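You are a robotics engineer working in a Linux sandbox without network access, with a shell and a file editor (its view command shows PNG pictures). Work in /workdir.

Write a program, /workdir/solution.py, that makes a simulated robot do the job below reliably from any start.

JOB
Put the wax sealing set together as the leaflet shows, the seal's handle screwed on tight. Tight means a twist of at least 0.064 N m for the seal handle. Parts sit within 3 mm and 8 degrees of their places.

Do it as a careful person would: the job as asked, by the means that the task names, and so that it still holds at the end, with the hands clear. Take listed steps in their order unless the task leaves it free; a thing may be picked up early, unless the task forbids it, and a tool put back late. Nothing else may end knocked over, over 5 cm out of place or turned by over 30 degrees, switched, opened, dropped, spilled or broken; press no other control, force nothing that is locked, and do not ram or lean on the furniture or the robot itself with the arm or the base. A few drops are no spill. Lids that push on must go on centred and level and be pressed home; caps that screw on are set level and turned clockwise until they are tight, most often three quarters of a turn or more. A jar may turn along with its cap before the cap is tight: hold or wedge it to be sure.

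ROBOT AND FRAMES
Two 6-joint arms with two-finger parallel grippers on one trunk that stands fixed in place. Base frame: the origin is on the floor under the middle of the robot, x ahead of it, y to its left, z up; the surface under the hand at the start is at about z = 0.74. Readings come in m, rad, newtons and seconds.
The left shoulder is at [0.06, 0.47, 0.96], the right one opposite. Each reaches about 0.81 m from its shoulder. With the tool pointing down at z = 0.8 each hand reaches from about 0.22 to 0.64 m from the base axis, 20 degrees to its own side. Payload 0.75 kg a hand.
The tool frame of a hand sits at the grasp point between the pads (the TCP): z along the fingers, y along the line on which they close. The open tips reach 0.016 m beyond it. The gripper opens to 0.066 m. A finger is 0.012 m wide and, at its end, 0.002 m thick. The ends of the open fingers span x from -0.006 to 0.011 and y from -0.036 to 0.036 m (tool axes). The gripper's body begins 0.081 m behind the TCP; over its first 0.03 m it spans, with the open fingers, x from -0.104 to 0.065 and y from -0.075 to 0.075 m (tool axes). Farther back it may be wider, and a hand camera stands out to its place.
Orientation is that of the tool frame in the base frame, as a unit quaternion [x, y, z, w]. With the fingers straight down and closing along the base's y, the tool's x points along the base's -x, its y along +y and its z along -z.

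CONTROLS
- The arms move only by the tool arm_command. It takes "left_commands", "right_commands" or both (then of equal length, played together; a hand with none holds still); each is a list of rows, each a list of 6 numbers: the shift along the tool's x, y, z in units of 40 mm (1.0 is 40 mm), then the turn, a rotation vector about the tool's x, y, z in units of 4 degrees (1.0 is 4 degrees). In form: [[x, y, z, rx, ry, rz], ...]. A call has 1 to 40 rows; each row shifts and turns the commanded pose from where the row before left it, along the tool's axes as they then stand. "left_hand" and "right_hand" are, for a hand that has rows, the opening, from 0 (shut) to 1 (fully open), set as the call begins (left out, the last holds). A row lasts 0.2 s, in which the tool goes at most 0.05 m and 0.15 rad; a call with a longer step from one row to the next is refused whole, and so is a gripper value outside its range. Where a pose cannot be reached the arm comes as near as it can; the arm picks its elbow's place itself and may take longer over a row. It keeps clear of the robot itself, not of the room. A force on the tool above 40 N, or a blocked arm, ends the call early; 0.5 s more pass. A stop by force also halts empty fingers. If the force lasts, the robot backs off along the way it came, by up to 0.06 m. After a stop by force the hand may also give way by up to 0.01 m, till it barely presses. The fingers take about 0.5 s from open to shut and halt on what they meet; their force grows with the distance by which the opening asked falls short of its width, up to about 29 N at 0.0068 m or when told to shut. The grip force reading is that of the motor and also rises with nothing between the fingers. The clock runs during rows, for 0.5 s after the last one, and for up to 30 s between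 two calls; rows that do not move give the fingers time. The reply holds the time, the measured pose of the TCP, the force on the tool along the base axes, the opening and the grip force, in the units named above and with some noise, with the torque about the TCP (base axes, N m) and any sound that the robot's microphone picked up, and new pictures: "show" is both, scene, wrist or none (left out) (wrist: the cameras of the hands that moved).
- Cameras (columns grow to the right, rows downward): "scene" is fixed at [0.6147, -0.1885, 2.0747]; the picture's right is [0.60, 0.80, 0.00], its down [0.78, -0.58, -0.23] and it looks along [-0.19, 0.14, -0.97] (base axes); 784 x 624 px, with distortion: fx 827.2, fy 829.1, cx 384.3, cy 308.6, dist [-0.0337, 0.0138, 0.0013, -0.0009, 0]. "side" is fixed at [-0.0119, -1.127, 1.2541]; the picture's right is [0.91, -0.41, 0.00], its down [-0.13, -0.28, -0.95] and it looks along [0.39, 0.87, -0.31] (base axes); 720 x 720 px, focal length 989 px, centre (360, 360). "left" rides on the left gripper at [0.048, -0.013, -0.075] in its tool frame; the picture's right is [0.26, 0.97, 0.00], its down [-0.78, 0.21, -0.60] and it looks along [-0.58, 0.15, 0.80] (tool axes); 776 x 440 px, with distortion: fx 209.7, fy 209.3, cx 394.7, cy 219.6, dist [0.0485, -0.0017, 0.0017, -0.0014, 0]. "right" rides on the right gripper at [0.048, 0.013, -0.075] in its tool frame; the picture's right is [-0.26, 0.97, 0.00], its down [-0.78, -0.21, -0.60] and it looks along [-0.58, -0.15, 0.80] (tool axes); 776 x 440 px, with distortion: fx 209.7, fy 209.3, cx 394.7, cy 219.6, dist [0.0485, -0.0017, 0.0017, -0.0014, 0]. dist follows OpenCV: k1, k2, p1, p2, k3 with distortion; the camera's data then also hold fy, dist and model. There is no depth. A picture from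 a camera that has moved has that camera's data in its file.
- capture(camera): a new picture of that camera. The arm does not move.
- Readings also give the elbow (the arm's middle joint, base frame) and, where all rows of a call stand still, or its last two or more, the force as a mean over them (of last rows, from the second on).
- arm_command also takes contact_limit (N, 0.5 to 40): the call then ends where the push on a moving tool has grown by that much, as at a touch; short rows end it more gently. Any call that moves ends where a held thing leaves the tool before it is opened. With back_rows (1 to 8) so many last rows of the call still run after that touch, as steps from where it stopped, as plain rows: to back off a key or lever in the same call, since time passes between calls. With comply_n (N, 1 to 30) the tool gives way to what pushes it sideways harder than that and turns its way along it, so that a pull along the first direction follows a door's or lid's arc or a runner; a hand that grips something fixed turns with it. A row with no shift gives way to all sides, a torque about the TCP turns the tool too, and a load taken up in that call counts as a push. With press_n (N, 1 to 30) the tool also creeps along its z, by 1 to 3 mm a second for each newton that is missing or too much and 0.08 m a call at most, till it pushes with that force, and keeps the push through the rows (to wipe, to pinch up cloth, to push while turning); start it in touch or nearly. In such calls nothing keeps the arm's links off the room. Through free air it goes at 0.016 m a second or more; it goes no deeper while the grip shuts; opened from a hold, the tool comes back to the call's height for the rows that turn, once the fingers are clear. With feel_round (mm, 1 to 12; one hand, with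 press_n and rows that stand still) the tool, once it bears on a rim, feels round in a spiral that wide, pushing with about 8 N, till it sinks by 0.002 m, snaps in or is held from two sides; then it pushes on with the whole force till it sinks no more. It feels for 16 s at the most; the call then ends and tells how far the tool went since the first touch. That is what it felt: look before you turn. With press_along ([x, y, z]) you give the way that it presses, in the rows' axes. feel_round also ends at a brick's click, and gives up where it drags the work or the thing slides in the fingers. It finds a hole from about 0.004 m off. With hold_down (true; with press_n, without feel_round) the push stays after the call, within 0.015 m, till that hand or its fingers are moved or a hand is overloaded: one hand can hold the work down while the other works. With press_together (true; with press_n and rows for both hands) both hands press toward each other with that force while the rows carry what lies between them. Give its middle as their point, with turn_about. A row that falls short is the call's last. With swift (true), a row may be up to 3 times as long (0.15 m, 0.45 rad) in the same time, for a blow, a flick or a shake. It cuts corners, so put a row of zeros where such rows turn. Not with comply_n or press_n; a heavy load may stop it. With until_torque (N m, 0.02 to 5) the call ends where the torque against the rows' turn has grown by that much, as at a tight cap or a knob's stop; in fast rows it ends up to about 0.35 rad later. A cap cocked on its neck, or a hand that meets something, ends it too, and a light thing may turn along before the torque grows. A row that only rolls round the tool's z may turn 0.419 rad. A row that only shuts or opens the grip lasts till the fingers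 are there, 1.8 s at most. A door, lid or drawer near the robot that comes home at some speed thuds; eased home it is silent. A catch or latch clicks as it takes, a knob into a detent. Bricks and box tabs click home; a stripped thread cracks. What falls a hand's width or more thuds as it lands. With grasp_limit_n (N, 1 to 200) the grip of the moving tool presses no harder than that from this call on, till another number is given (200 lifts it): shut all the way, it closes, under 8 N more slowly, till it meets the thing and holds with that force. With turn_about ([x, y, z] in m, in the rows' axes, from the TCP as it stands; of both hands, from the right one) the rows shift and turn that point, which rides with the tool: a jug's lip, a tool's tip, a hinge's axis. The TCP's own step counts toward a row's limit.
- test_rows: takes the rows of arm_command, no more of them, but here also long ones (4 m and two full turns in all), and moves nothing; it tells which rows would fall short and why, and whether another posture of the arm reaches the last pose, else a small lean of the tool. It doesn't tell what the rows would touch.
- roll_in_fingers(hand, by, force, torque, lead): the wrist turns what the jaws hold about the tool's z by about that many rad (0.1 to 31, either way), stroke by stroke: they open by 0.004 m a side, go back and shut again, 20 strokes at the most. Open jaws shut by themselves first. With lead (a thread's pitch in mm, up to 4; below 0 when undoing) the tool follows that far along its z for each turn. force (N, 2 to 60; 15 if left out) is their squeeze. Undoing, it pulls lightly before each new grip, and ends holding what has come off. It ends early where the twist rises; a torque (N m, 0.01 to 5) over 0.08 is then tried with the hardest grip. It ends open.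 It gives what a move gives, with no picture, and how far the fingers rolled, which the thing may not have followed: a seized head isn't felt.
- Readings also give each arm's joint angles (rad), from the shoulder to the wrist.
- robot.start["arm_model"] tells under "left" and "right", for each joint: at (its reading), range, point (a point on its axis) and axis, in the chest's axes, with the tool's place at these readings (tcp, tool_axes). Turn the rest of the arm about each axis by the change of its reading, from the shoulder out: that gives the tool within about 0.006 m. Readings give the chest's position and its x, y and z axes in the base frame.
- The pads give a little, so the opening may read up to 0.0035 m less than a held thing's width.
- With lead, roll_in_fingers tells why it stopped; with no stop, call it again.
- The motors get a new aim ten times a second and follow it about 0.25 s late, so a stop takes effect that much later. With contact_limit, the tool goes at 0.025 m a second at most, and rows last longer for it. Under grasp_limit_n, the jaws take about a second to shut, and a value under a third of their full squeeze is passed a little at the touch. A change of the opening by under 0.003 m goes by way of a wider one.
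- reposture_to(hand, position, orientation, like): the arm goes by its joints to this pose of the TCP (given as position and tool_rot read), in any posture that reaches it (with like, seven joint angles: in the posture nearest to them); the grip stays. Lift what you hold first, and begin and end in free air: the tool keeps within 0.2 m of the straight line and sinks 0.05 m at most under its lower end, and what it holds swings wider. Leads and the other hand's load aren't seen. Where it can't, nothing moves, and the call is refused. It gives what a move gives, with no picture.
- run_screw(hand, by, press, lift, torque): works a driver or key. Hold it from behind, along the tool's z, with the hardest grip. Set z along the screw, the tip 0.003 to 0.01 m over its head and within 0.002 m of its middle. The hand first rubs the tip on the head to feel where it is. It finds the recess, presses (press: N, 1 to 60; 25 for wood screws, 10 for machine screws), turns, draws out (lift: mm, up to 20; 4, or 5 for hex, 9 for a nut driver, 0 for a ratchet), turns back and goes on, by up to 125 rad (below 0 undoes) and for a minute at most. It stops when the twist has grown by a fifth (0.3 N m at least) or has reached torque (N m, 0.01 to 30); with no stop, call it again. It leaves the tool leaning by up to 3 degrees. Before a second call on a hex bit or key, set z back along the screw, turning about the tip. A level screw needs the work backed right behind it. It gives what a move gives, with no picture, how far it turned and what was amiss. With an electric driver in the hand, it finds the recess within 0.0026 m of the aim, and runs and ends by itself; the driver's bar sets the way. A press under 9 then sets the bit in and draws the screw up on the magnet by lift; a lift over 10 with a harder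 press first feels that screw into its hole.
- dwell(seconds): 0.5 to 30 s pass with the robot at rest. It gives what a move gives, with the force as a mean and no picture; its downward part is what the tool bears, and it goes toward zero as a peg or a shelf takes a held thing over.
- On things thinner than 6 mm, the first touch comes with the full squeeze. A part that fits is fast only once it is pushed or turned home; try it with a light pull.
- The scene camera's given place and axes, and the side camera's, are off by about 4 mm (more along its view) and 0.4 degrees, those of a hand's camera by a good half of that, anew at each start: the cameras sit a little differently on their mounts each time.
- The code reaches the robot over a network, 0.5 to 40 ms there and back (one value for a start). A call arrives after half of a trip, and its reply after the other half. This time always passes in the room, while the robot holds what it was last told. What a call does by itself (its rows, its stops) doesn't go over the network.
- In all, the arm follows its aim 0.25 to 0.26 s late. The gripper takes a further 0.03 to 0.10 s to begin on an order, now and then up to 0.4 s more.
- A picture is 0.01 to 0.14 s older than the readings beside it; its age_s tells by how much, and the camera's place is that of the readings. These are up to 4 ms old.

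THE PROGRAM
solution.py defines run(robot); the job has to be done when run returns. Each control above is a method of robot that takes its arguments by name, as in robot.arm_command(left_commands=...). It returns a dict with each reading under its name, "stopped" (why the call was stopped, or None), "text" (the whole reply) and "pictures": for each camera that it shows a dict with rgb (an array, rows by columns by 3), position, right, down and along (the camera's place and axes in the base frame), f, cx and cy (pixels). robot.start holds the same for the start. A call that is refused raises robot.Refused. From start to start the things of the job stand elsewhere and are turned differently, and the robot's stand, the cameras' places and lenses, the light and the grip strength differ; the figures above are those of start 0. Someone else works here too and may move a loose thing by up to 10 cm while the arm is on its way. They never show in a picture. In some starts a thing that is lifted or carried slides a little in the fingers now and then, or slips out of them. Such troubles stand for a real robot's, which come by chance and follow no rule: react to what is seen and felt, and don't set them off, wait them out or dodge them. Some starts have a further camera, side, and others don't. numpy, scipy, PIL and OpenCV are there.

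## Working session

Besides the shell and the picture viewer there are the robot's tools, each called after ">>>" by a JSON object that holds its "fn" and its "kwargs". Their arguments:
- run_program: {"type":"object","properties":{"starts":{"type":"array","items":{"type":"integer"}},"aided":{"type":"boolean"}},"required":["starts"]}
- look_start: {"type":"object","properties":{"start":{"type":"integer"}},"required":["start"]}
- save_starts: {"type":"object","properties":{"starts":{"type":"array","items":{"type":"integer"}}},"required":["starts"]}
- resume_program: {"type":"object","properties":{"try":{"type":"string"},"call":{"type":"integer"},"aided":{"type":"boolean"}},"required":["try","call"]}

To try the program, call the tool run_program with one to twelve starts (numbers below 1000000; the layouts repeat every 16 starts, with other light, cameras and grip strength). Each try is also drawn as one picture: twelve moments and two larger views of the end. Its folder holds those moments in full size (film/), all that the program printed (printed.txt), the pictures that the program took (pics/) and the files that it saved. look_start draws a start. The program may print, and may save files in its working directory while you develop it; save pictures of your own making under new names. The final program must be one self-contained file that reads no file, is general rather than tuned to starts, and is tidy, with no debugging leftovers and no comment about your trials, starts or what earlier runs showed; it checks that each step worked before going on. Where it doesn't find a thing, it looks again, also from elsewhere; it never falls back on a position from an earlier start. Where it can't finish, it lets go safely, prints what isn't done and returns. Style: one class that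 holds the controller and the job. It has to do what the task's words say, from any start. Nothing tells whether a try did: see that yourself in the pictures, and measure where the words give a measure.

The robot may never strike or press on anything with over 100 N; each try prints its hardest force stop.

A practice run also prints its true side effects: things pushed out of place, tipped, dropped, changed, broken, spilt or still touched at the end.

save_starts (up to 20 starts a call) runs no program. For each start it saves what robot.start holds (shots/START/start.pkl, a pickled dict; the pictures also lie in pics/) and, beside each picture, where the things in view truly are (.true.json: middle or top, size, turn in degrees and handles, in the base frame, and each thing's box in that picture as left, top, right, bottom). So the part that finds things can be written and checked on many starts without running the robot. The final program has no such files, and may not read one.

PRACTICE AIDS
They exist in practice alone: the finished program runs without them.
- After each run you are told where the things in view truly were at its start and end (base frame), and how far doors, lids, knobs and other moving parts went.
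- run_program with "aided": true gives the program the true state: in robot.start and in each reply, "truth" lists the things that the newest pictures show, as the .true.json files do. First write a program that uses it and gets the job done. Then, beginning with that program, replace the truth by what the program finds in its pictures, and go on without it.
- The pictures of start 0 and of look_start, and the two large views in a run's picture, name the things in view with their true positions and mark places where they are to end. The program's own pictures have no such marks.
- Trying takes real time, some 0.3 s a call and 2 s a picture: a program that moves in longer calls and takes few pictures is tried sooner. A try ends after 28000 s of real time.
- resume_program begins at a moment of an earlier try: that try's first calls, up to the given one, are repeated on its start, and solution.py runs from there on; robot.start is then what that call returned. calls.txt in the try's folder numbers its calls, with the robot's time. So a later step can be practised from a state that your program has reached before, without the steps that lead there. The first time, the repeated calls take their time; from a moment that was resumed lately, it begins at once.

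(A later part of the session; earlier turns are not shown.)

>>> {"fn": "run_program", "kwargs": {"starts": [312,313,314,315,316,317,318,319,320,321,322,323], "aided": false}}

```text
start 312: the program ran to its end; ended at 866 s after 674 calls; force stops 0; side effects: none; picture: runs/055_start312/film.png
truly, at the start (base frame, m): sealing set board middle [0.49, -0.105, 0.747], turned -106.0 degrees; tealight middle [0.484, 0.145, 0.747], turned 52.0 degrees; stove pillar middle [0.347, 0.055, 0.773], turned -83.0 degrees; stove pillar middle [0.352, 0.01, 0.773], turned -83.0 degrees; stove pillar middle [0.358, -0.036, 0.773], turned -83.0 degrees; stove ring middle [0.481, -0.27, 0.745], turned 0.0 degrees; melting spoon middle [0.377, -0.218, 0.748], turned -98.0 degrees; square seal head middle [0.4, 0.122, 0.75], turned -52.0 degrees; seal handle middle [0.546, 0.116, 0.773], turned 60.0 degrees; pillar rack middle [0.355, -0.013, 0.746], turned -83.0 degrees; letter-m type block middle [0.426, 0.28, 0.752], turned -87.0 degrees; letter-u type block middle [0.511, 0.285, 0.752], turned -94.0 degrees; maple washi roll middle [0.306, -0.504, 0.755], turned -90.0 degrees; daisy washi roll middle [0.379, -0.504, 0.747], turned -90.0 degrees; letter-t type block middle [0.411, 0.36, 0.752], turned -85.0 degrees; starry washi roll middle [0.452, -0.504, 0.747], turned -90.0 degrees
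truly, at the end (base frame, m): sealing set board middle [0.493, -0.104, 0.747], turned -105.0 degrees; tealight middle [0.502, -0.07, 0.759], turned -39.0 degrees; stove pillar middle [0.533, -0.078, 0.775], turned -105.0 degrees; stove pillar middle [0.495, -0.04, 0.775], turned -104.0 degrees; stove pillar middle [0.481, -0.092, 0.775], turned -90.0 degrees; stove ring middle [0.503, -0.07, 0.801], turned 14.0 degrees; melting spoon middle [0.471, -0.096, 0.805], turned -140.0 degrees; square seal head middle [0.479, -0.156, 0.761], turned -18.0 degrees; seal handle middle [0.479, -0.156, 0.797], turned 29.0 degrees; maple washi roll middle [0.306, -0.504, 0.755], turned -90.0 degrees; locking wedge middle [0.361, 0.5, 0.75], turned -10.0 degrees; letter-w type block middle [0.376, 0.433, 0.752], turned -86.0 degrees; daisy washi roll middle [0.379, -0.504, 0.747], turned -90.0 degrees; spotted washi roll middle [0.306, -0.577, 0.747], turned -90.0 degrees; letter-v type block middle [0.431, 0.495, 0.752], turned -95.0 degrees; letter-t type block middle [0.411, 0.36, 0.752], turned -85.0 degrees
The set is together and the handle is tight.

start 313: the program ran to its end; ended at 938 s after 712 calls; force stops 0; side effects: none; picture: runs/055_start313/film.png
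truly, at the start (base frame, m): sealing set board middle [0.542, 0.114, 0.747], turned 96.0 degrees; tealight middle [0.557, 0.313, 0.747], turned -15.0 degrees; stove pillar middle [0.431, 0.219, 0.773], turned -94.0 degrees; stove pillar middle [0.428, 0.173, 0.773], turned -94.0 degrees; stove pillar middle [0.425, 0.127, 0.773], turned -94.0 degrees; stove ring middle [0.579, -0.068, 0.745], turned -12.0 degrees; melting spoon middle [0.398, -0.093, 0.748], turned -94.0 degrees; square seal head middle [0.496, -0.085, 0.75], turned 76.0 degrees; seal handle middle [0.46, -0.017, 0.773], turned 81.0 degrees; pillar rack middle [0.426, 0.15, 0.746], turned -94.0 degrees; letter-m type block middle [0.476, 0.38, 0.752], turned -87.0 degrees; letter-t type block middle [0.461, 0.46, 0.752], turned -85.0 degrees; letter-u type block middle [0.561, 0.385, 0.752], turned -94.0 degrees; letter-w type block middle [0.426, 0.533, 0.752], turned -86.0 degrees
truly, at the end (base frame, m): sealing set board middle [0.542, 0.112, 0.747], turned 96.0 degrees; tealight middle [0.547, 0.076, 0.759], turned -69.0 degrees; stove pillar middle [0.515, 0.072, 0.775], turned -99.0 degrees; stove pillar middle [0.559, 0.104, 0.775], turned -99.0 degrees; stove pillar middle [0.564, 0.051, 0.775], turned -69.0 degrees; stove ring middle [0.546, 0.076, 0.801], turned -24.0 degrees; melting spoon middle [0.565, 0.111, 0.805], turned 62.0 degrees; square seal head middle [0.536, 0.166, 0.761], turned 93.0 degrees; seal handle middle [0.536, 0.166, 0.797], turned 91.0 degrees; maple washi roll middle [0.356, -0.404, 0.755], turned -90.0 degrees; spotted washi roll middle [0.356, -0.477, 0.747], turned -90.0 degrees; striped washi roll middle [0.356, -0.55, 0.747], turned -90.0 degrees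; letter-w type block middle [0.426, 0.533, 0.752], turned -86.0 degrees; maple washi roll middle [0.429, -0.477, 0.747], turned -90.0 degrees; letter-t type block middle [0.461, 0.46, 0.752], turned -85.0 degrees; daisy washi roll middle [0.429, -0.404, 0.747], turned -90.0 degrees
Step failed: not where it should be: tealight
The set is together and the handle is tight.

start 314: the program ran to its end; ended at 576 s after 192 calls; force stops 0; side effects: none; picture: runs/055_start314/film.png
truly, at the start (base frame, m): sealing set board middle [0.501, 0.007, 0.747], turned 98.0 degrees; tealight middle [0.537, 0.204, 0.747], turned 133.0 degrees; stove pillar middle [0.394, 0.152, 0.773], turned -90.0 degrees; stove pillar middle [0.393, 0.106, 0.773], turned -90.0 degrees; stove pillar middle [0.393, 0.06, 0.773], turned -90.0 degrees; stove ring middle [0.49, -0.186, 0.745], turned -171.0 degrees; melting spoon middle [0.383, -0.164, 0.748], turned -103.0 degrees; square seal head middle [0.375, 0.282, 0.75], turned -27.0 degrees; seal handle middle [0.382, -0.055, 0.773], turned 41.0 degrees; pillar rack middle [0.393, 0.083, 0.746], turned -90.0 degrees; letter-m type block middle [0.426, 0.33, 0.752], turned -87.0 degrees; sealing set leaflet middle [0.688, -0.038, 0.873], turned -89.0 degrees; daisy washi roll middle [0.379, -0.454, 0.747], turned -90.0 degrees; maple washi roll middle [0.306, -0.454, 0.755], turned -90.0 degrees; letter-u type block middle [0.511, 0.335, 0.752], turned -94.0 degrees; starry washi roll middle [0.452, -0.454, 0.747], turned -90.0 degrees
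truly, at the end (base frame, m): sealing set board middle [0.501, 0.007, 0.747], turned 98.0 degrees; tealight middle [0.605, 0.255, 0.747], turned 134.0 degrees; stove pillar middle [0.394, 0.152, 0.773], turned -90.0 degrees; stove pillar middle [0.393, 0.106, 0.773], turned -90.0 degrees; stove pillar middle [0.393, 0.06, 0.773], turned -90.0 degrees; stove ring middle [0.49, -0.186, 0.745], turned -171.0 degrees; melting spoon middle [0.383, -0.164, 0.748], turned -103.0 degrees; square seal head middle [0.375, 0.282, 0.75], turned -27.0 degrees; seal handle middle [0.382, -0.055, 0.773], turned 41.0 degrees; maple washi roll middle [0.306, -0.454, 0.755], turned -90.0 degrees; spotted washi roll middle [0.306, -0.527, 0.747], turned -90.0 degrees; letter-w type block middle [0.376, 0.483, 0.752], turned -86.0 degrees; daisy washi roll middle [0.379, -0.454, 0.747], turned -90.0 degrees; locking wedge middle [0.361, 0.55, 0.75], turned -10.0 degrees; maple washi roll middle [0.379, -0.527, 0.747], turned -90.0 degrees; letter-t type block middle [0.411, 0.41, 0.752], turned -85.0 degrees
Step failed: not where it should be: tealight
Step failed: cannot find: tealight
Step failed: cannot find: tealight
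Step failed: cannot find: tealight
Step failed: cannot find: tealight
Not done: tealight, pillar 2, pillar 3, pillar 1, ring, spoon, head, handle, tightening the handle

start 315: the program ran to its end; ended at 890 s after 717 calls; force stops 0; side effects: none; picture: runs/055_start315/film.png
truly, at the start (base frame, m): sealing set board middle [0.513, -0.009, 0.747], turned 93.0 degrees; tealight middle [0.559, 0.192, 0.747], turned -72.0 degrees; stove pillar middle [0.408, 0.151, 0.773], turned -92.0 degrees; stove pillar middle [0.406, 0.105, 0.773], turned -92.0 degrees; stove pillar middle [0.404, 0.059, 0.773], turned -92.0 degrees; stove ring middle [0.527, -0.19, 0.745], turned 112.0 degrees; melting spoon middle [0.377, -0.16, 0.748], turned -115.0 degrees; square seal head middle [0.409, -0.257, 0.75], turned 169.0 degrees; seal handle middle [0.34, 0.039, 0.773], turned -110.0 degrees; pillar rack middle [0.405, 0.082, 0.746], turned -92.0 degrees; letter-m type block middle [0.426, 0.33, 0.752], turned -87.0 degrees; letter-u type block middle [0.511, 0.335, 0.752], turned -94.0 degrees; letter-t type block middle [0.411, 0.41, 0.752], turned -85.0 degrees; sealing set leaflet middle [0.697, -0.043, 0.873], turned -90.0 degrees; maple washi roll middle [0.306, -0.454, 0.755], turned -90.0 degrees; letter-w type block middle [0.376, 0.483, 0.752], turned -86.0 degrees
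truly, at the end (base frame, m): sealing set board middle [0.514, -0.008, 0.747], turned 92.0 degrees; tealight middle [0.516, -0.044, 0.759], turned -118.0 degrees; stove pillar middle [0.533, -0.07, 0.775], turned -87.0 degrees; stove pillar middle [0.485, -0.045, 0.775], turned -102.0 degrees; stove pillar middle [0.53, -0.016, 0.775], turned -103.0 degrees; stove ring middle [0.516, -0.043, 0.801], turned 93.0 degrees; melting spoon middle [0.537, -0.011, 0.805], turned 57.0 degrees; square seal head middle [0.512, 0.046, 0.761], turned -91.0 degrees; seal handle middle [0.512, 0.046, 0.797], turned -94.0 degrees; maple washi roll middle [0.306, -0.454, 0.755], turned -90.0 degrees; spotted washi roll middle [0.306, -0.527, 0.747], turned -90.0 degrees; letter-w type block middle [0.376, 0.483, 0.752], turned -86.0 degrees; daisy washi roll middle [0.379, -0.454, 0.747], turned -90.0 degrees; locking wedge middle [0.361, 0.55, 0.75], turned -10.0 degrees; maple washi roll middle [0.379, -0.527, 0.747], turned -90.0 degrees; striped washi roll middle [0.306, -0.6, 0.747], turned -90.0 degrees
The set is together and the handle is tight.

start 316: the program ran to its end; ended at 1150 s after 875 calls; force stops 0; side effects: none; picture: runs/055_start316/film.png
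truly, at the start (base frame, m): sealing set board middle [0.551, 0.059, 0.747], turned -107.0 degrees; tealight middle [0.527, 0.223, 0.747], turned -20.0 degrees; stove pillar middle [0.418, 0.155, 0.773], turned -90.0 degrees; stove pillar middle [0.418, 0.109, 0.773], turned -90.0 degrees; stove pillar middle [0.418, 0.063, 0.773], turned -90.0 degrees; stove ring middle [0.558, -0.23, 0.745], turned 9.0 degrees; melting spoon middle [0.436, -0.14, 0.748], turned -71.0 degrees; square seal head middle [0.419, 0.23, 0.75], turned -89.0 degrees; seal handle middle [0.461, 0.234, 0.773], turned -4.0 degrees; pillar rack middle [0.418, 0.086, 0.746], turned -90.0 degrees; letter-m type block middle [0.476, 0.33, 0.752], turned -87.0 degrees; letter-u type block middle [0.561, 0.335, 0.752], turned -94.0 degrees; letter-t type block middle [0.461, 0.41, 0.752], turned -85.0 degrees; letter-w type block middle [0.426, 0.483, 0.752], turned -86.0 degrees; type holder middle [0.566, 0.505, 0.753], turned -90.0 degrees; locking wedge middle [0.411, 0.55, 0.75], turned -10.0 degrees
truly, at the end (base frame, m): sealing set board middle [0.555, 0.058, 0.747], turned -107.0 degrees; tealight middle [0.565, 0.092, 0.759], turned -22.0 degrees; stove pillar middle [0.594, 0.084, 0.775], turned -46.0 degrees; stove pillar middle [0.558, 0.123, 0.775], turned -76.0 degrees; stove pillar middle [0.542, 0.071, 0.775], turned -77.0 degrees; stove ring middle [0.565, 0.093, 0.801], turned 14.0 degrees; melting spoon middle [0.533, 0.068, 0.805], turned -142.0 degrees; square seal head middle [0.539, 0.007, 0.761], turned -20.0 degrees; seal handle middle [0.539, 0.007, 0.797], turned 57.0 degrees; maple washi roll middle [0.356, -0.454, 0.755], turned -90.0 degrees; spotted washi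 roll middle [0.356, -0.527, 0.747], turned -90.0 degrees; letter-w type block middle [0.426, 0.483, 0.752], turned -86.0 degrees; daisy washi roll middle [0.429, -0.454, 0.747], turned -90.0 degrees; striped washi roll middle [0.356, -0.6, 0.747], turned -90.0 degrees; locking wedge middle [0.411, 0.55, 0.75], turned -10.0 degrees; maple washi roll middle [0.429, -0.527, 0.747], turned -90.0 degrees
Step failed: not where it should be: ring
Step failed: stopped in row 4 (right hand): the held thing left the tool; the commanded pose is now the measured one
The set is together and the handle is tight.

start 317: the program ran to its end; ended at 1095 s after 927 calls; force stops 0; side effects: none; picture: runs/055_start317/film.png
truly, at the start (base frame, m): sealing set board middle [0.583, 0.018, 0.747], turned -90.0 degrees; tealight middle [0.544, 0.156, 0.747], turned -156.0 degrees; stove pillar middle [0.452, 0.159, 0.773], turned -106.0 degrees; stove pillar middle [0.44, 0.115, 0.773], turned -106.0 degrees; stove pillar middle [0.427, 0.071, 0.773], turned -106.0 degrees; stove ring middle [0.551, -0.151, 0.745], turned -92.0 degrees; melting spoon middle [0.46, -0.162, 0.748], turned -85.0 degrees; square seal head middle [0.49, -0.054, 0.75], turned -76.0 degrees; seal handle middle [0.493, 0.268, 0.773], turned -172.0 degrees; letter-m type block middle [0.476, 0.38, 0.752], turned -87.0 degrees; pillar rack middle [0.433, 0.093, 0.746], turned -106.0 degrees; letter-u type block middle [0.561, 0.385, 0.752], turned -94.0 degrees; letter-t type block middle [0.461, 0.46, 0.752], turned -85.0 degrees; letter-w type block middle [0.426, 0.533, 0.752], turned -86.0 degrees; type holder middle [0.566, 0.555, 0.753], turned -90.0 degrees; locking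 wedge middle [0.411, 0.6, 0.75], turned -10.0 degrees
truly, at the end (base frame, m): sealing set board middle [0.582, 0.018, 0.747], turned -92.0 degrees; tealight middle [0.583, 0.053, 0.759], turned -152.0 degrees; stove pillar middle [0.568, 0.081, 0.775], turned -103.0 degrees; stove pillar middle [0.614, 0.053, 0.775], turned -23.0 degrees; stove pillar middle [0.567, 0.027, 0.775], turned -76.0 degrees; stove ring middle [0.583, 0.053, 0.801], turned 29.0 degrees; melting spoon middle [0.559, 0.023, 0.805], turned -127.0 degrees; square seal head middle [0.581, -0.036, 0.761], turned -95.0 degrees; seal handle middle [0.581, -0.036, 0.797], turned -179.0 degrees; maple washi roll middle [0.356, -0.404, 0.755], turned -90.0 degrees; spotted washi roll middle [0.356, -0.477, 0.747], turned -90.0 degrees; striped washi roll middle [0.356, -0.55, 0.747], turned -90.0 degrees; letter-w type block middle [0.426, 0.533, 0.752], turned -86.0 degrees; maple washi roll middle [0.429, -0.477, 0.747], turned -90.0 degrees; daisy washi roll middle [0.429, -0.404, 0.747], turned -90.0 degrees; letter-t type block middle [0.461, 0.46, 0.752], turned -85.0 degrees
Step failed: not where it should be: pillar 1
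The set is together and the handle is tight.

start 318: the program ran to its end; ended at 916 s after 695 calls; force stops 0; side effects: none; picture: runs/055_start318/film.png
truly, at the start (base frame, m): sealing set board middle [0.568, -0.005, 0.747], turned -94.0 degrees; tealight middle [0.593, 0.194, 0.747], turned -37.0 degrees; stove pillar middle [0.449, 0.151, 0.773], turned -88.0 degrees; stove pillar middle [0.45, 0.105, 0.773], turned -88.0 degrees; stove pillar middle [0.452, 0.059, 0.773], turned -88.0 degrees; stove ring middle [0.553, -0.214, 0.745], turned 89.0 degrees; melting spoon middle [0.448, -0.135, 0.748], turned -73.0 degrees; square seal head middle [0.371, -0.073, 0.75], turned -51.0 degrees; seal handle middle [0.399, 0.248, 0.773], turned 70.0 degrees; pillar rack middle [0.451, 0.082, 0.746], turned -88.0 degrees; letter-m type block middle [0.476, 0.33, 0.752], turned -87.0 degrees; letter-u type block middle [0.561, 0.335, 0.752], turned -94.0 degrees; letter-t type block middle [0.461, 0.41, 0.752], turned -85.0 degrees; letter-w type block middle [0.426, 0.483, 0.752], turned -86.0 degrees; maple washi roll middle [0.356, -0.454, 0.755], turned -90.0 degrees; locking wedge middle [0.411, 0.55, 0.75], turned -10.0 degrees
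truly, at the end (base frame, m): sealing set board middle [0.569, -0.006, 0.747], turned -96.0 degrees; tealight middle [0.573, 0.029, 0.759], turned -28.0 degrees; stove pillar middle [0.554, 0.005, 0.775], turned -57.0 degrees; stove pillar middle [0.559, 0.058, 0.775], turned -80.0 degrees; stove pillar middle [0.603, 0.026, 0.775], turned -35.0 degrees; stove ring middle [0.572, 0.03, 0.801], turned 24.0 degrees; melting spoon middle [0.546, -0.002, 0.805], turned -130.0 degrees; square seal head middle [0.563, -0.06, 0.761], turned -8.0 degrees; seal handle middle [0.563, -0.06, 0.797], turned 77.0 degrees; maple washi roll middle [0.356, -0.454, 0.755], turned -90.0 degrees; spotted washi roll middle [0.356, -0.527, 0.747], turned -90.0 degrees; letter-w type block middle [0.426, 0.483, 0.752], turned -86.0 degrees; locking wedge middle [0.411, 0.55, 0.75], turned -10.0 degrees; daisy washi roll middle [0.429, -0.454, 0.747], turned -90.0 degrees; striped washi roll middle [0.356, -0.6, 0.747], turned -90.0 degrees; maple washi roll middle [0.429, -0.527, 0.747], turned -90.0 degrees
The set is together and the handle is tight.

start 319: the program ran to its end; ended at 961 s after 704 calls; force stops 0; side effects: none; picture: runs/055_start319/film.png
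truly, at the start (base frame, m): sealing set board middle [0.506, -0.059, 0.747], turned -84.0 degrees; tealight middle [0.505, 0.115, 0.747], turned -136.0 degrees; stove pillar middle [0.367, 0.095, 0.773], turned -78.0 degrees; stove pillar middle [0.376, 0.05, 0.773], turned -78.0 degrees; stove pillar middle [0.386, 0.005, 0.773], turned -78.0 degrees; stove ring middle [0.517, -0.236, 0.745], turned -168.0 degrees; melting spoon middle [0.356, -0.201, 0.748], turned -97.0 degrees; square seal head middle [0.571, 0.228, 0.75], turned -52.0 degrees; seal handle middle [0.418, -0.235, 0.773], turned 20.0 degrees; pillar rack middle [0.381, 0.028, 0.746], turned -78.0 degrees; maple washi roll middle [0.306, -0.454, 0.755], turned -90.0 degrees; daisy washi roll middle [0.379, -0.454, 0.747], turned -90.0 degrees; letter-m type block middle [0.426, 0.33, 0.752], turned -87.0 degrees; starry washi roll middle [0.452, -0.454, 0.747], turned -90.0 degrees; letter-u type block middle [0.511, 0.335, 0.752], turned -94.0 degrees; sealing set leaflet middle [0.696, -0.031, 0.873], turned -90.0 degrees
truly, at the end (base frame, m): sealing set board middle [0.504, -0.061, 0.747], turned -85.0 degrees; tealight middle [0.501, -0.026, 0.759], turned -145.0 degrees; stove pillar middle [0.483, 0.0, 0.775], turned -70.0 degrees; stove pillar middle [0.532, -0.022, 0.775], turned -96.0 degrees; stove pillar middle [0.488, -0.053, 0.775], turned -85.0 degrees; stove ring middle [0.501, -0.025, 0.801], turned 155.0 degrees; melting spoon middle [0.48, -0.061, 0.805], turned -120.0 degrees; square seal head middle [0.508, -0.115, 0.761], turned -178.0 degrees; seal handle middle [0.508, -0.115, 0.797], turned 10.0 degrees; maple washi roll middle [0.306, -0.454, 0.755], turned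 -90.0 degrees; spotted washi roll middle [0.306, -0.527, 0.747], turned -90.0 degrees; letter-w type block middle [0.376, 0.483, 0.752], turned -86.0 degrees; locking wedge middle [0.361, 0.55, 0.75], turned -10.0 degrees; daisy washi roll middle [0.379, -0.454, 0.747], turned -90.0 degrees; letter-t type block middle [0.411, 0.41, 0.752], turned -85.0 degrees; maple washi roll middle [0.379, -0.527, 0.747], turned -90.0 degrees
Step failed: stopped in row 7 (left hand): the held thing left the tool; the commanded pose is now the measured one
The set is together and the handle is tight.

start 320: the program ran to its end; ended at 892 s after 704 calls; force stops 0; side effects: none; picture: runs/055_start320/film.png
truly, at the start (base frame, m): sealing set board middle [0.515, 0.005, 0.747], turned -78.0 degrees; tealight middle [0.521, 0.21, 0.747], turned 20.0 degrees; stove pillar middle [0.377, 0.136, 0.773], turned -79.0 degrees; stove pillar middle [0.386, 0.091, 0.773], turned -79.0 degrees; stove pillar middle [0.395, 0.046, 0.773], turned -79.0 degrees; stove ring middle [0.514, -0.255, 0.745], turned 140.0 degrees; melting spoon middle [0.347, -0.108, 0.748], turned -88.0 degrees; square seal head middle [0.457, -0.146, 0.75], turned -77.0 degrees; seal handle middle [0.512, -0.135, 0.773], turned -162.0 degrees; pillar rack middle [0.39, 0.068, 0.746], turned -79.0 degrees; sealing set leaflet middle [0.699, -0.029, 0.873], turned -90.0 degrees; daisy washi roll middle [0.379, -0.454, 0.747], turned -90.0 degrees; maple washi roll middle [0.306, -0.454, 0.755], turned -90.0 degrees; starry washi roll middle [0.452, -0.454, 0.747], turned -90.0 degrees; letter-m type block middle [0.426, 0.33, 0.752], turned -87.0 degrees; maple washi roll middle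 [0.379, -0.527, 0.747], turned -90.0 degrees
truly, at the end (base frame, m): sealing set board middle [0.515, 0.004, 0.747], turned -82.0 degrees; tealight middle [0.51, 0.039, 0.759], turned -19.0 degrees; stove pillar middle [0.49, 0.064, 0.775], turned -82.0 degrees; stove pillar middle [0.54, 0.044, 0.775], turned -80.0 degrees; stove pillar middle [0.498, 0.011, 0.775], turned -81.0 degrees; stove ring middle [0.509, 0.039, 0.801], turned -81.0 degrees; melting spoon middle [0.49, 0.002, 0.805], turned -117.0 degrees; square seal head middle [0.523, -0.049, 0.761], turned -84.0 degrees; seal handle middle [0.523, -0.049, 0.797], turned -161.0 degrees; maple washi roll middle [0.306, -0.454, 0.755], turned -90.0 degrees; spotted washi roll middle [0.306, -0.527, 0.747], turned -90.0 degrees; letter-w type block middle [0.376, 0.483, 0.752], turned -86.0 degrees; locking wedge middle [0.361, 0.55, 0.75], turned -10.0 degrees; daisy washi roll middle [0.379, -0.454, 0.747], turned -90.0 degrees; maple washi roll middle [0.379, -0.527, 0.747], turned -90.0 degrees; letter-t type block middle [0.411, 0.41, 0.752], turned -85.0 degrees
The set is together and the handle is tight.

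start 321: the program ran to its end; ended at 895 s after 715 calls; force stops 0; side effects: none; picture: runs/055_start321/film.png
truly, at the start (base frame, m): sealing set board middle [0.516, -0.025, 0.747], turned -90.0 degrees; tealight middle [0.474, 0.135, 0.747], turned -58.0 degrees; stove pillar middle [0.384, 0.191, 0.773], turned -81.0 degrees; stove pillar middle [0.391, 0.146, 0.773], turned -81.0 degrees; stove pillar middle [0.398, 0.1, 0.773], turned -81.0 degrees; stove ring middle [0.525, -0.198, 0.745], turned -72.0 degrees; melting spoon middle [0.358, -0.158, 0.748], turned -80.0 degrees; square seal head middle [0.429, -0.224, 0.75], turned 173.0 degrees; seal handle middle [0.33, -0.021, 0.773], turned 37.0 degrees; pillar rack middle [0.394, 0.123, 0.746], turned -81.0 degrees; letter-m type block middle [0.426, 0.33, 0.752], turned -87.0 degrees; letter-u type block middle [0.511, 0.335, 0.752], turned -94.0 degrees; letter-t type block middle [0.411, 0.41, 0.752], turned -85.0 degrees; sealing set leaflet middle [0.695, -0.025, 0.873], turned -90.0 degrees
truly, at the end (base frame, m): sealing set board middle [0.516, -0.027, 0.747], turned -95.0 degrees; tealight middle [0.518, 0.009, 0.759], turned -70.0 degrees; stove pillar middle [0.549, 0.007, 0.775], turned -35.0 degrees; stove pillar middle [0.505, 0.037, 0.775], turned -80.0 degrees; stove pillar middle [0.501, -0.016, 0.775], turned -94.0 degrees; stove ring middle [0.519, 0.01, 0.801], turned -94.0 degrees; melting spoon middle [0.493, -0.02, 0.805], turned -130.0 degrees; square seal head middle [0.511, -0.081, 0.761], turned -98.0 degrees; seal handle middle [0.511, -0.081, 0.797], turned 7.0 degrees; maple washi roll middle [0.306, -0.454, 0.755], turned -90.0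 degrees; spotted washi roll middle [0.306, -0.527, 0.747], turned -90.0 degrees; letter-w type block middle [0.376, 0.483, 0.752], turned -86.0 degrees; daisy washi roll middle [0.379, -0.454, 0.747], turned -90.0 degrees; locking wedge middle [0.361, 0.55, 0.75], turned -10.0 degrees; maple washi roll middle [0.379, -0.527, 0.747], turned -90.0 degrees; striped washi roll middle [0.306, -0.6, 0.747], turned -90.0 degrees
The set is together and the handle is tight.

start 322: the program ran to its end; ended at 939 s after 728 calls; force stops 0; side effects: none; picture: runs/055_start322/film.png
truly, at the start (base frame, m): sealing set board middle [0.509, -0.031, 0.747], turned -87.0 degrees; tealight middle [0.523, 0.11, 0.747], turned 34.0 degrees; stove pillar middle [0.341, 0.156, 0.773], turned -90.0 degrees; stove pillar middle [0.342, 0.11, 0.773], turned -90.0 degrees; stove pillar middle [0.342, 0.064, 0.773], turned -90.0 degrees; stove ring middle [0.524, -0.198, 0.745], turned -144.0 degrees; melting spoon middle [0.382, -0.176, 0.748], turned -110.0 degrees; square seal head middle [0.384, -0.067, 0.75], turned -164.0 degrees; seal handle middle [0.483, 0.187, 0.773], turned 101.0 degrees; pillar rack middle [0.342, 0.087, 0.746], turned -90.0 degrees; letter-m type block middle [0.426, 0.33, 0.752], turned -87.0 degrees; letter-u type block middle [0.511, 0.335, 0.752], turned -94.0 degrees; letter-t type block middle [0.411, 0.41, 0.752], turned -85.0 degrees; sealing set leaflet middle [0.695, -0.025, 0.873], turned -90.0 degrees
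truly, at the end (base frame, m): sealing set board middle [0.51, -0.029, 0.747], turned -88.0 degrees; tealight middle [0.509, 0.007, 0.759], turned 13.0 degrees; stove pillar middle [0.54, 0.008, 0.775], turned -28.0 degrees; stove pillar middle [0.493, 0.033, 0.775], turned -74.0 degrees; stove pillar middle [0.495, -0.02, 0.775], turned -102.0 degrees; stove ring middle [0.509, 0.007, 0.801], turned -88.0 degrees; melting spoon middle [0.488, -0.025, 0.805], turned -123.0 degrees; square seal head middle [0.512, -0.083, 0.761], turned -91.0 degrees; seal handle middle [0.512, -0.083, 0.797], turned 44.0 degrees; maple washi roll middle [0.306, -0.454, 0.755], turned -90.0 degrees; spotted washi roll middle [0.306, -0.527, 0.747], turned -90.0 degrees; letter-w type block middle [0.376, 0.483, 0.752], turned -86.0 degrees; locking wedge middle [0.361, 0.55, 0.75], turned -10.0 degrees; daisy washi roll middle [0.379, -0.454, 0.747], turned -90.0 degrees; maple washi roll middle [0.379, -0.527, 0.747], turned -90.0 degrees; letter-t type block middle [0.411, 0.41, 0.752], turned -85.0 degrees
The set is together and the handle is tight.

start 323: the program ran to its end; ended at 881 s after 659 calls; force stops 0; side effects: none; picture: runs/055_start323/film.png
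truly, at the start (base frame, m): sealing set board middle [0.481, -0.012, 0.747], turned -91.0 degrees; tealight middle [0.514, 0.221, 0.747], turned 50.0 degrees; stove pillar middle [0.376, 0.168, 0.773], turned -94.0 degrees; stove pillar middle [0.373, 0.122, 0.773], turned -94.0 degrees; stove pillar middle [0.37, 0.076, 0.773], turned -94.0 degrees; stove ring middle [0.526, -0.19, 0.745], turned -70.0 degrees; melting spoon middle [0.353, -0.206, 0.748], turned -86.0 degrees; square seal head middle [0.439, -0.139, 0.75], turned 122.0 degrees; seal handle middle [0.369, 0.239, 0.773], turned 117.0 degrees; letter-m type block middle [0.426, 0.33, 0.752], turned -87.0 degrees; letter-u type block middle [0.511, 0.335, 0.752], turned -94.0 degrees; letter-t type block middle [0.411, 0.41, 0.752], turned -85.0 degrees; pillar rack middle [0.372, 0.099, 0.746], turned -94.0 degrees; letter-w type block middle [0.376, 0.483, 0.752], turned -86.0 degrees; type holder middle [0.516, 0.505, 0.753], turned -90.0 degrees; letter-v type block middle [0.431, 0.545, 0.752], turned -95.0 degrees
truly, at the end (base frame, m): sealing set board middle [0.48, -0.013, 0.747], turned -91.0 degrees; tealight middle [0.481, 0.022, 0.759], turned 7.0 degrees; stove pillar middle [0.465, -0.004, 0.775], turned -106.0 degrees; stove pillar middle [0.512, 0.022, 0.775], turned -121.0 degrees; stove pillar middle [0.465, 0.05, 0.775], turned -91.0 degrees; stove ring middle [0.481, 0.023, 0.801], turned -90.0 degrees; melting spoon middle [0.458, -0.009, 0.805], turned -125.0 degrees; square seal head middle [0.48, -0.067, 0.761], turned 177.0 degrees; seal handle middle [0.48, -0.067, 0.797], turned 68.0 degrees; maple washi roll middle [0.306, -0.454, 0.755], turned -90.0 degrees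; letter-w type block middle [0.376, 0.483, 0.752], turned -86.0 degrees; spotted washi roll middle [0.306, -0.527, 0.747], turned -90.0 degrees; locking wedge middle [0.361, 0.55, 0.75], turned -10.0 degrees; daisy washi roll middle [0.379, -0.454, 0.747], turned -90.0 degrees; letter-t type block middle [0.411, 0.41, 0.752], turned -85.0 degrees; maple washi roll middle [0.379, -0.527, 0.747], turned -90.0 degrees
The set is together and the handle is tight.
```

```bash
cd /workdir; ls runs/055_start314 runs/055_start314/pics | head -80; cat runs/055_start314/printed.txt; wc -l src/*; cmp solution.py old/solution_055.py
```

```text
runs/055_start314:
calls.txt
film
film.png
pics
printed.txt
solution.py

runs/055_start314/pics:
000_left.json
000_left.png
000_right.json
000_right.png
000_scene.json
000_scene.png
000_side.json
000_side.png
006_scene.json
006_scene.png
011_left.json
011_left.png
015_left.json
015_left.png
023_right.json
023_right.png
027_right.json
027_right.png
035_left.json
035_left.png
040_scene.json
040_scene.png
048_scene.json
048_scene.png
056_left.json
056_left.png
060_left.json
060_left.png
068_right.json
068_right.png
071_right.json
071_right.png
076_left.json
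076_left.png
080_left.json
080_left.png
085_right.json
085_right.png
088_right.json
088_right.png
092_scene.json
092_scene.png
099_scene.json
099_scene.png
106_left.json
106_left.png
109_left.json
109_left.png
116_right.json
116_right.png
120_right.json
120_right.png
124_left.json
124_left.png
128_left.json
128_left.png
132_right.json
132_right.png
136_right.json
136_right.png
139_scene.json
139_scene.png
146_scene.json
146_scene.png
153_left.json
153_left.png
156_left.json
156_left.png
163_right.json
163_right.png
166_right.json
Step failed: not where it should be: tealight
Step failed: cannot find: tealight
Step failed: cannot find: tealight
Step failed: cannot find: tealight
Step failed: cannot find: tealight
Not done: tealight, pillar 2, pillar 3, pillar 1, ring, spoon, head, handle, tightening the handle
  557 src/a_geo.py
  124 src/a_scene.py
  269 src/b_belief.py
  192 src/c_move.py
  180 src/d_find.py
  217 src/e_hand.py
  211 src/f_job.py
 1750 total
```

```bash
cd /workdir; grep -n "leaflet" src/*.py
```

```text
src/a_scene.py:115:def leaflet_foot(top, board):
src/a_scene.py:116:    """How far ahead the leaflet stands: the first long edge across the table behind the board."""
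src/b_belief.py:16:# How far ahead the hands may go over the table until the leaflet has been seen (m).
src/b_belief.py:54:        self.clutter, self.ground, self.leaflet = np.zeros((0, 3)), np.zeros((0, 3)), BLIND_REACH
src/c_move.py:112:        """How far the hand at T keeps from the obstacles, the table and the leaflet, beyond a margin."""
src/c_move.py:115:        behind = (self.leaflet - points[:, 0]) * np.cos(LEAFLET_LEAN) + (points[:, 2] - TABLE) * np.sin(LEAFLET_LEAN)
src/d_find.py:74:            places = likely_places(top, name, rest, CORNER[0] if name == "board" else self.leaflet)
src/d_find.py:76:                places = standing_places(view, inv(self.where(view.camera)), name, self.left_at[name], self.leaflet)
src/d_find.py:122:        bare = (tinted(cv2.blur(top.colours, (3, 3)), BARE) > 0.3) & (points[..., 0] < self.leaflet - 0.004)
src/d_find.py:145:                    self.leaflet = leaflet_foot(top, self.where(name))
src/d_find.py:168:            self.search_near("left" if y > 0 else "right", self.leaflet - behind, y)
src/f_job.py:105:        """The parts that are not in their places, in the leaflet's order; the farthest pillar goes first."""
```

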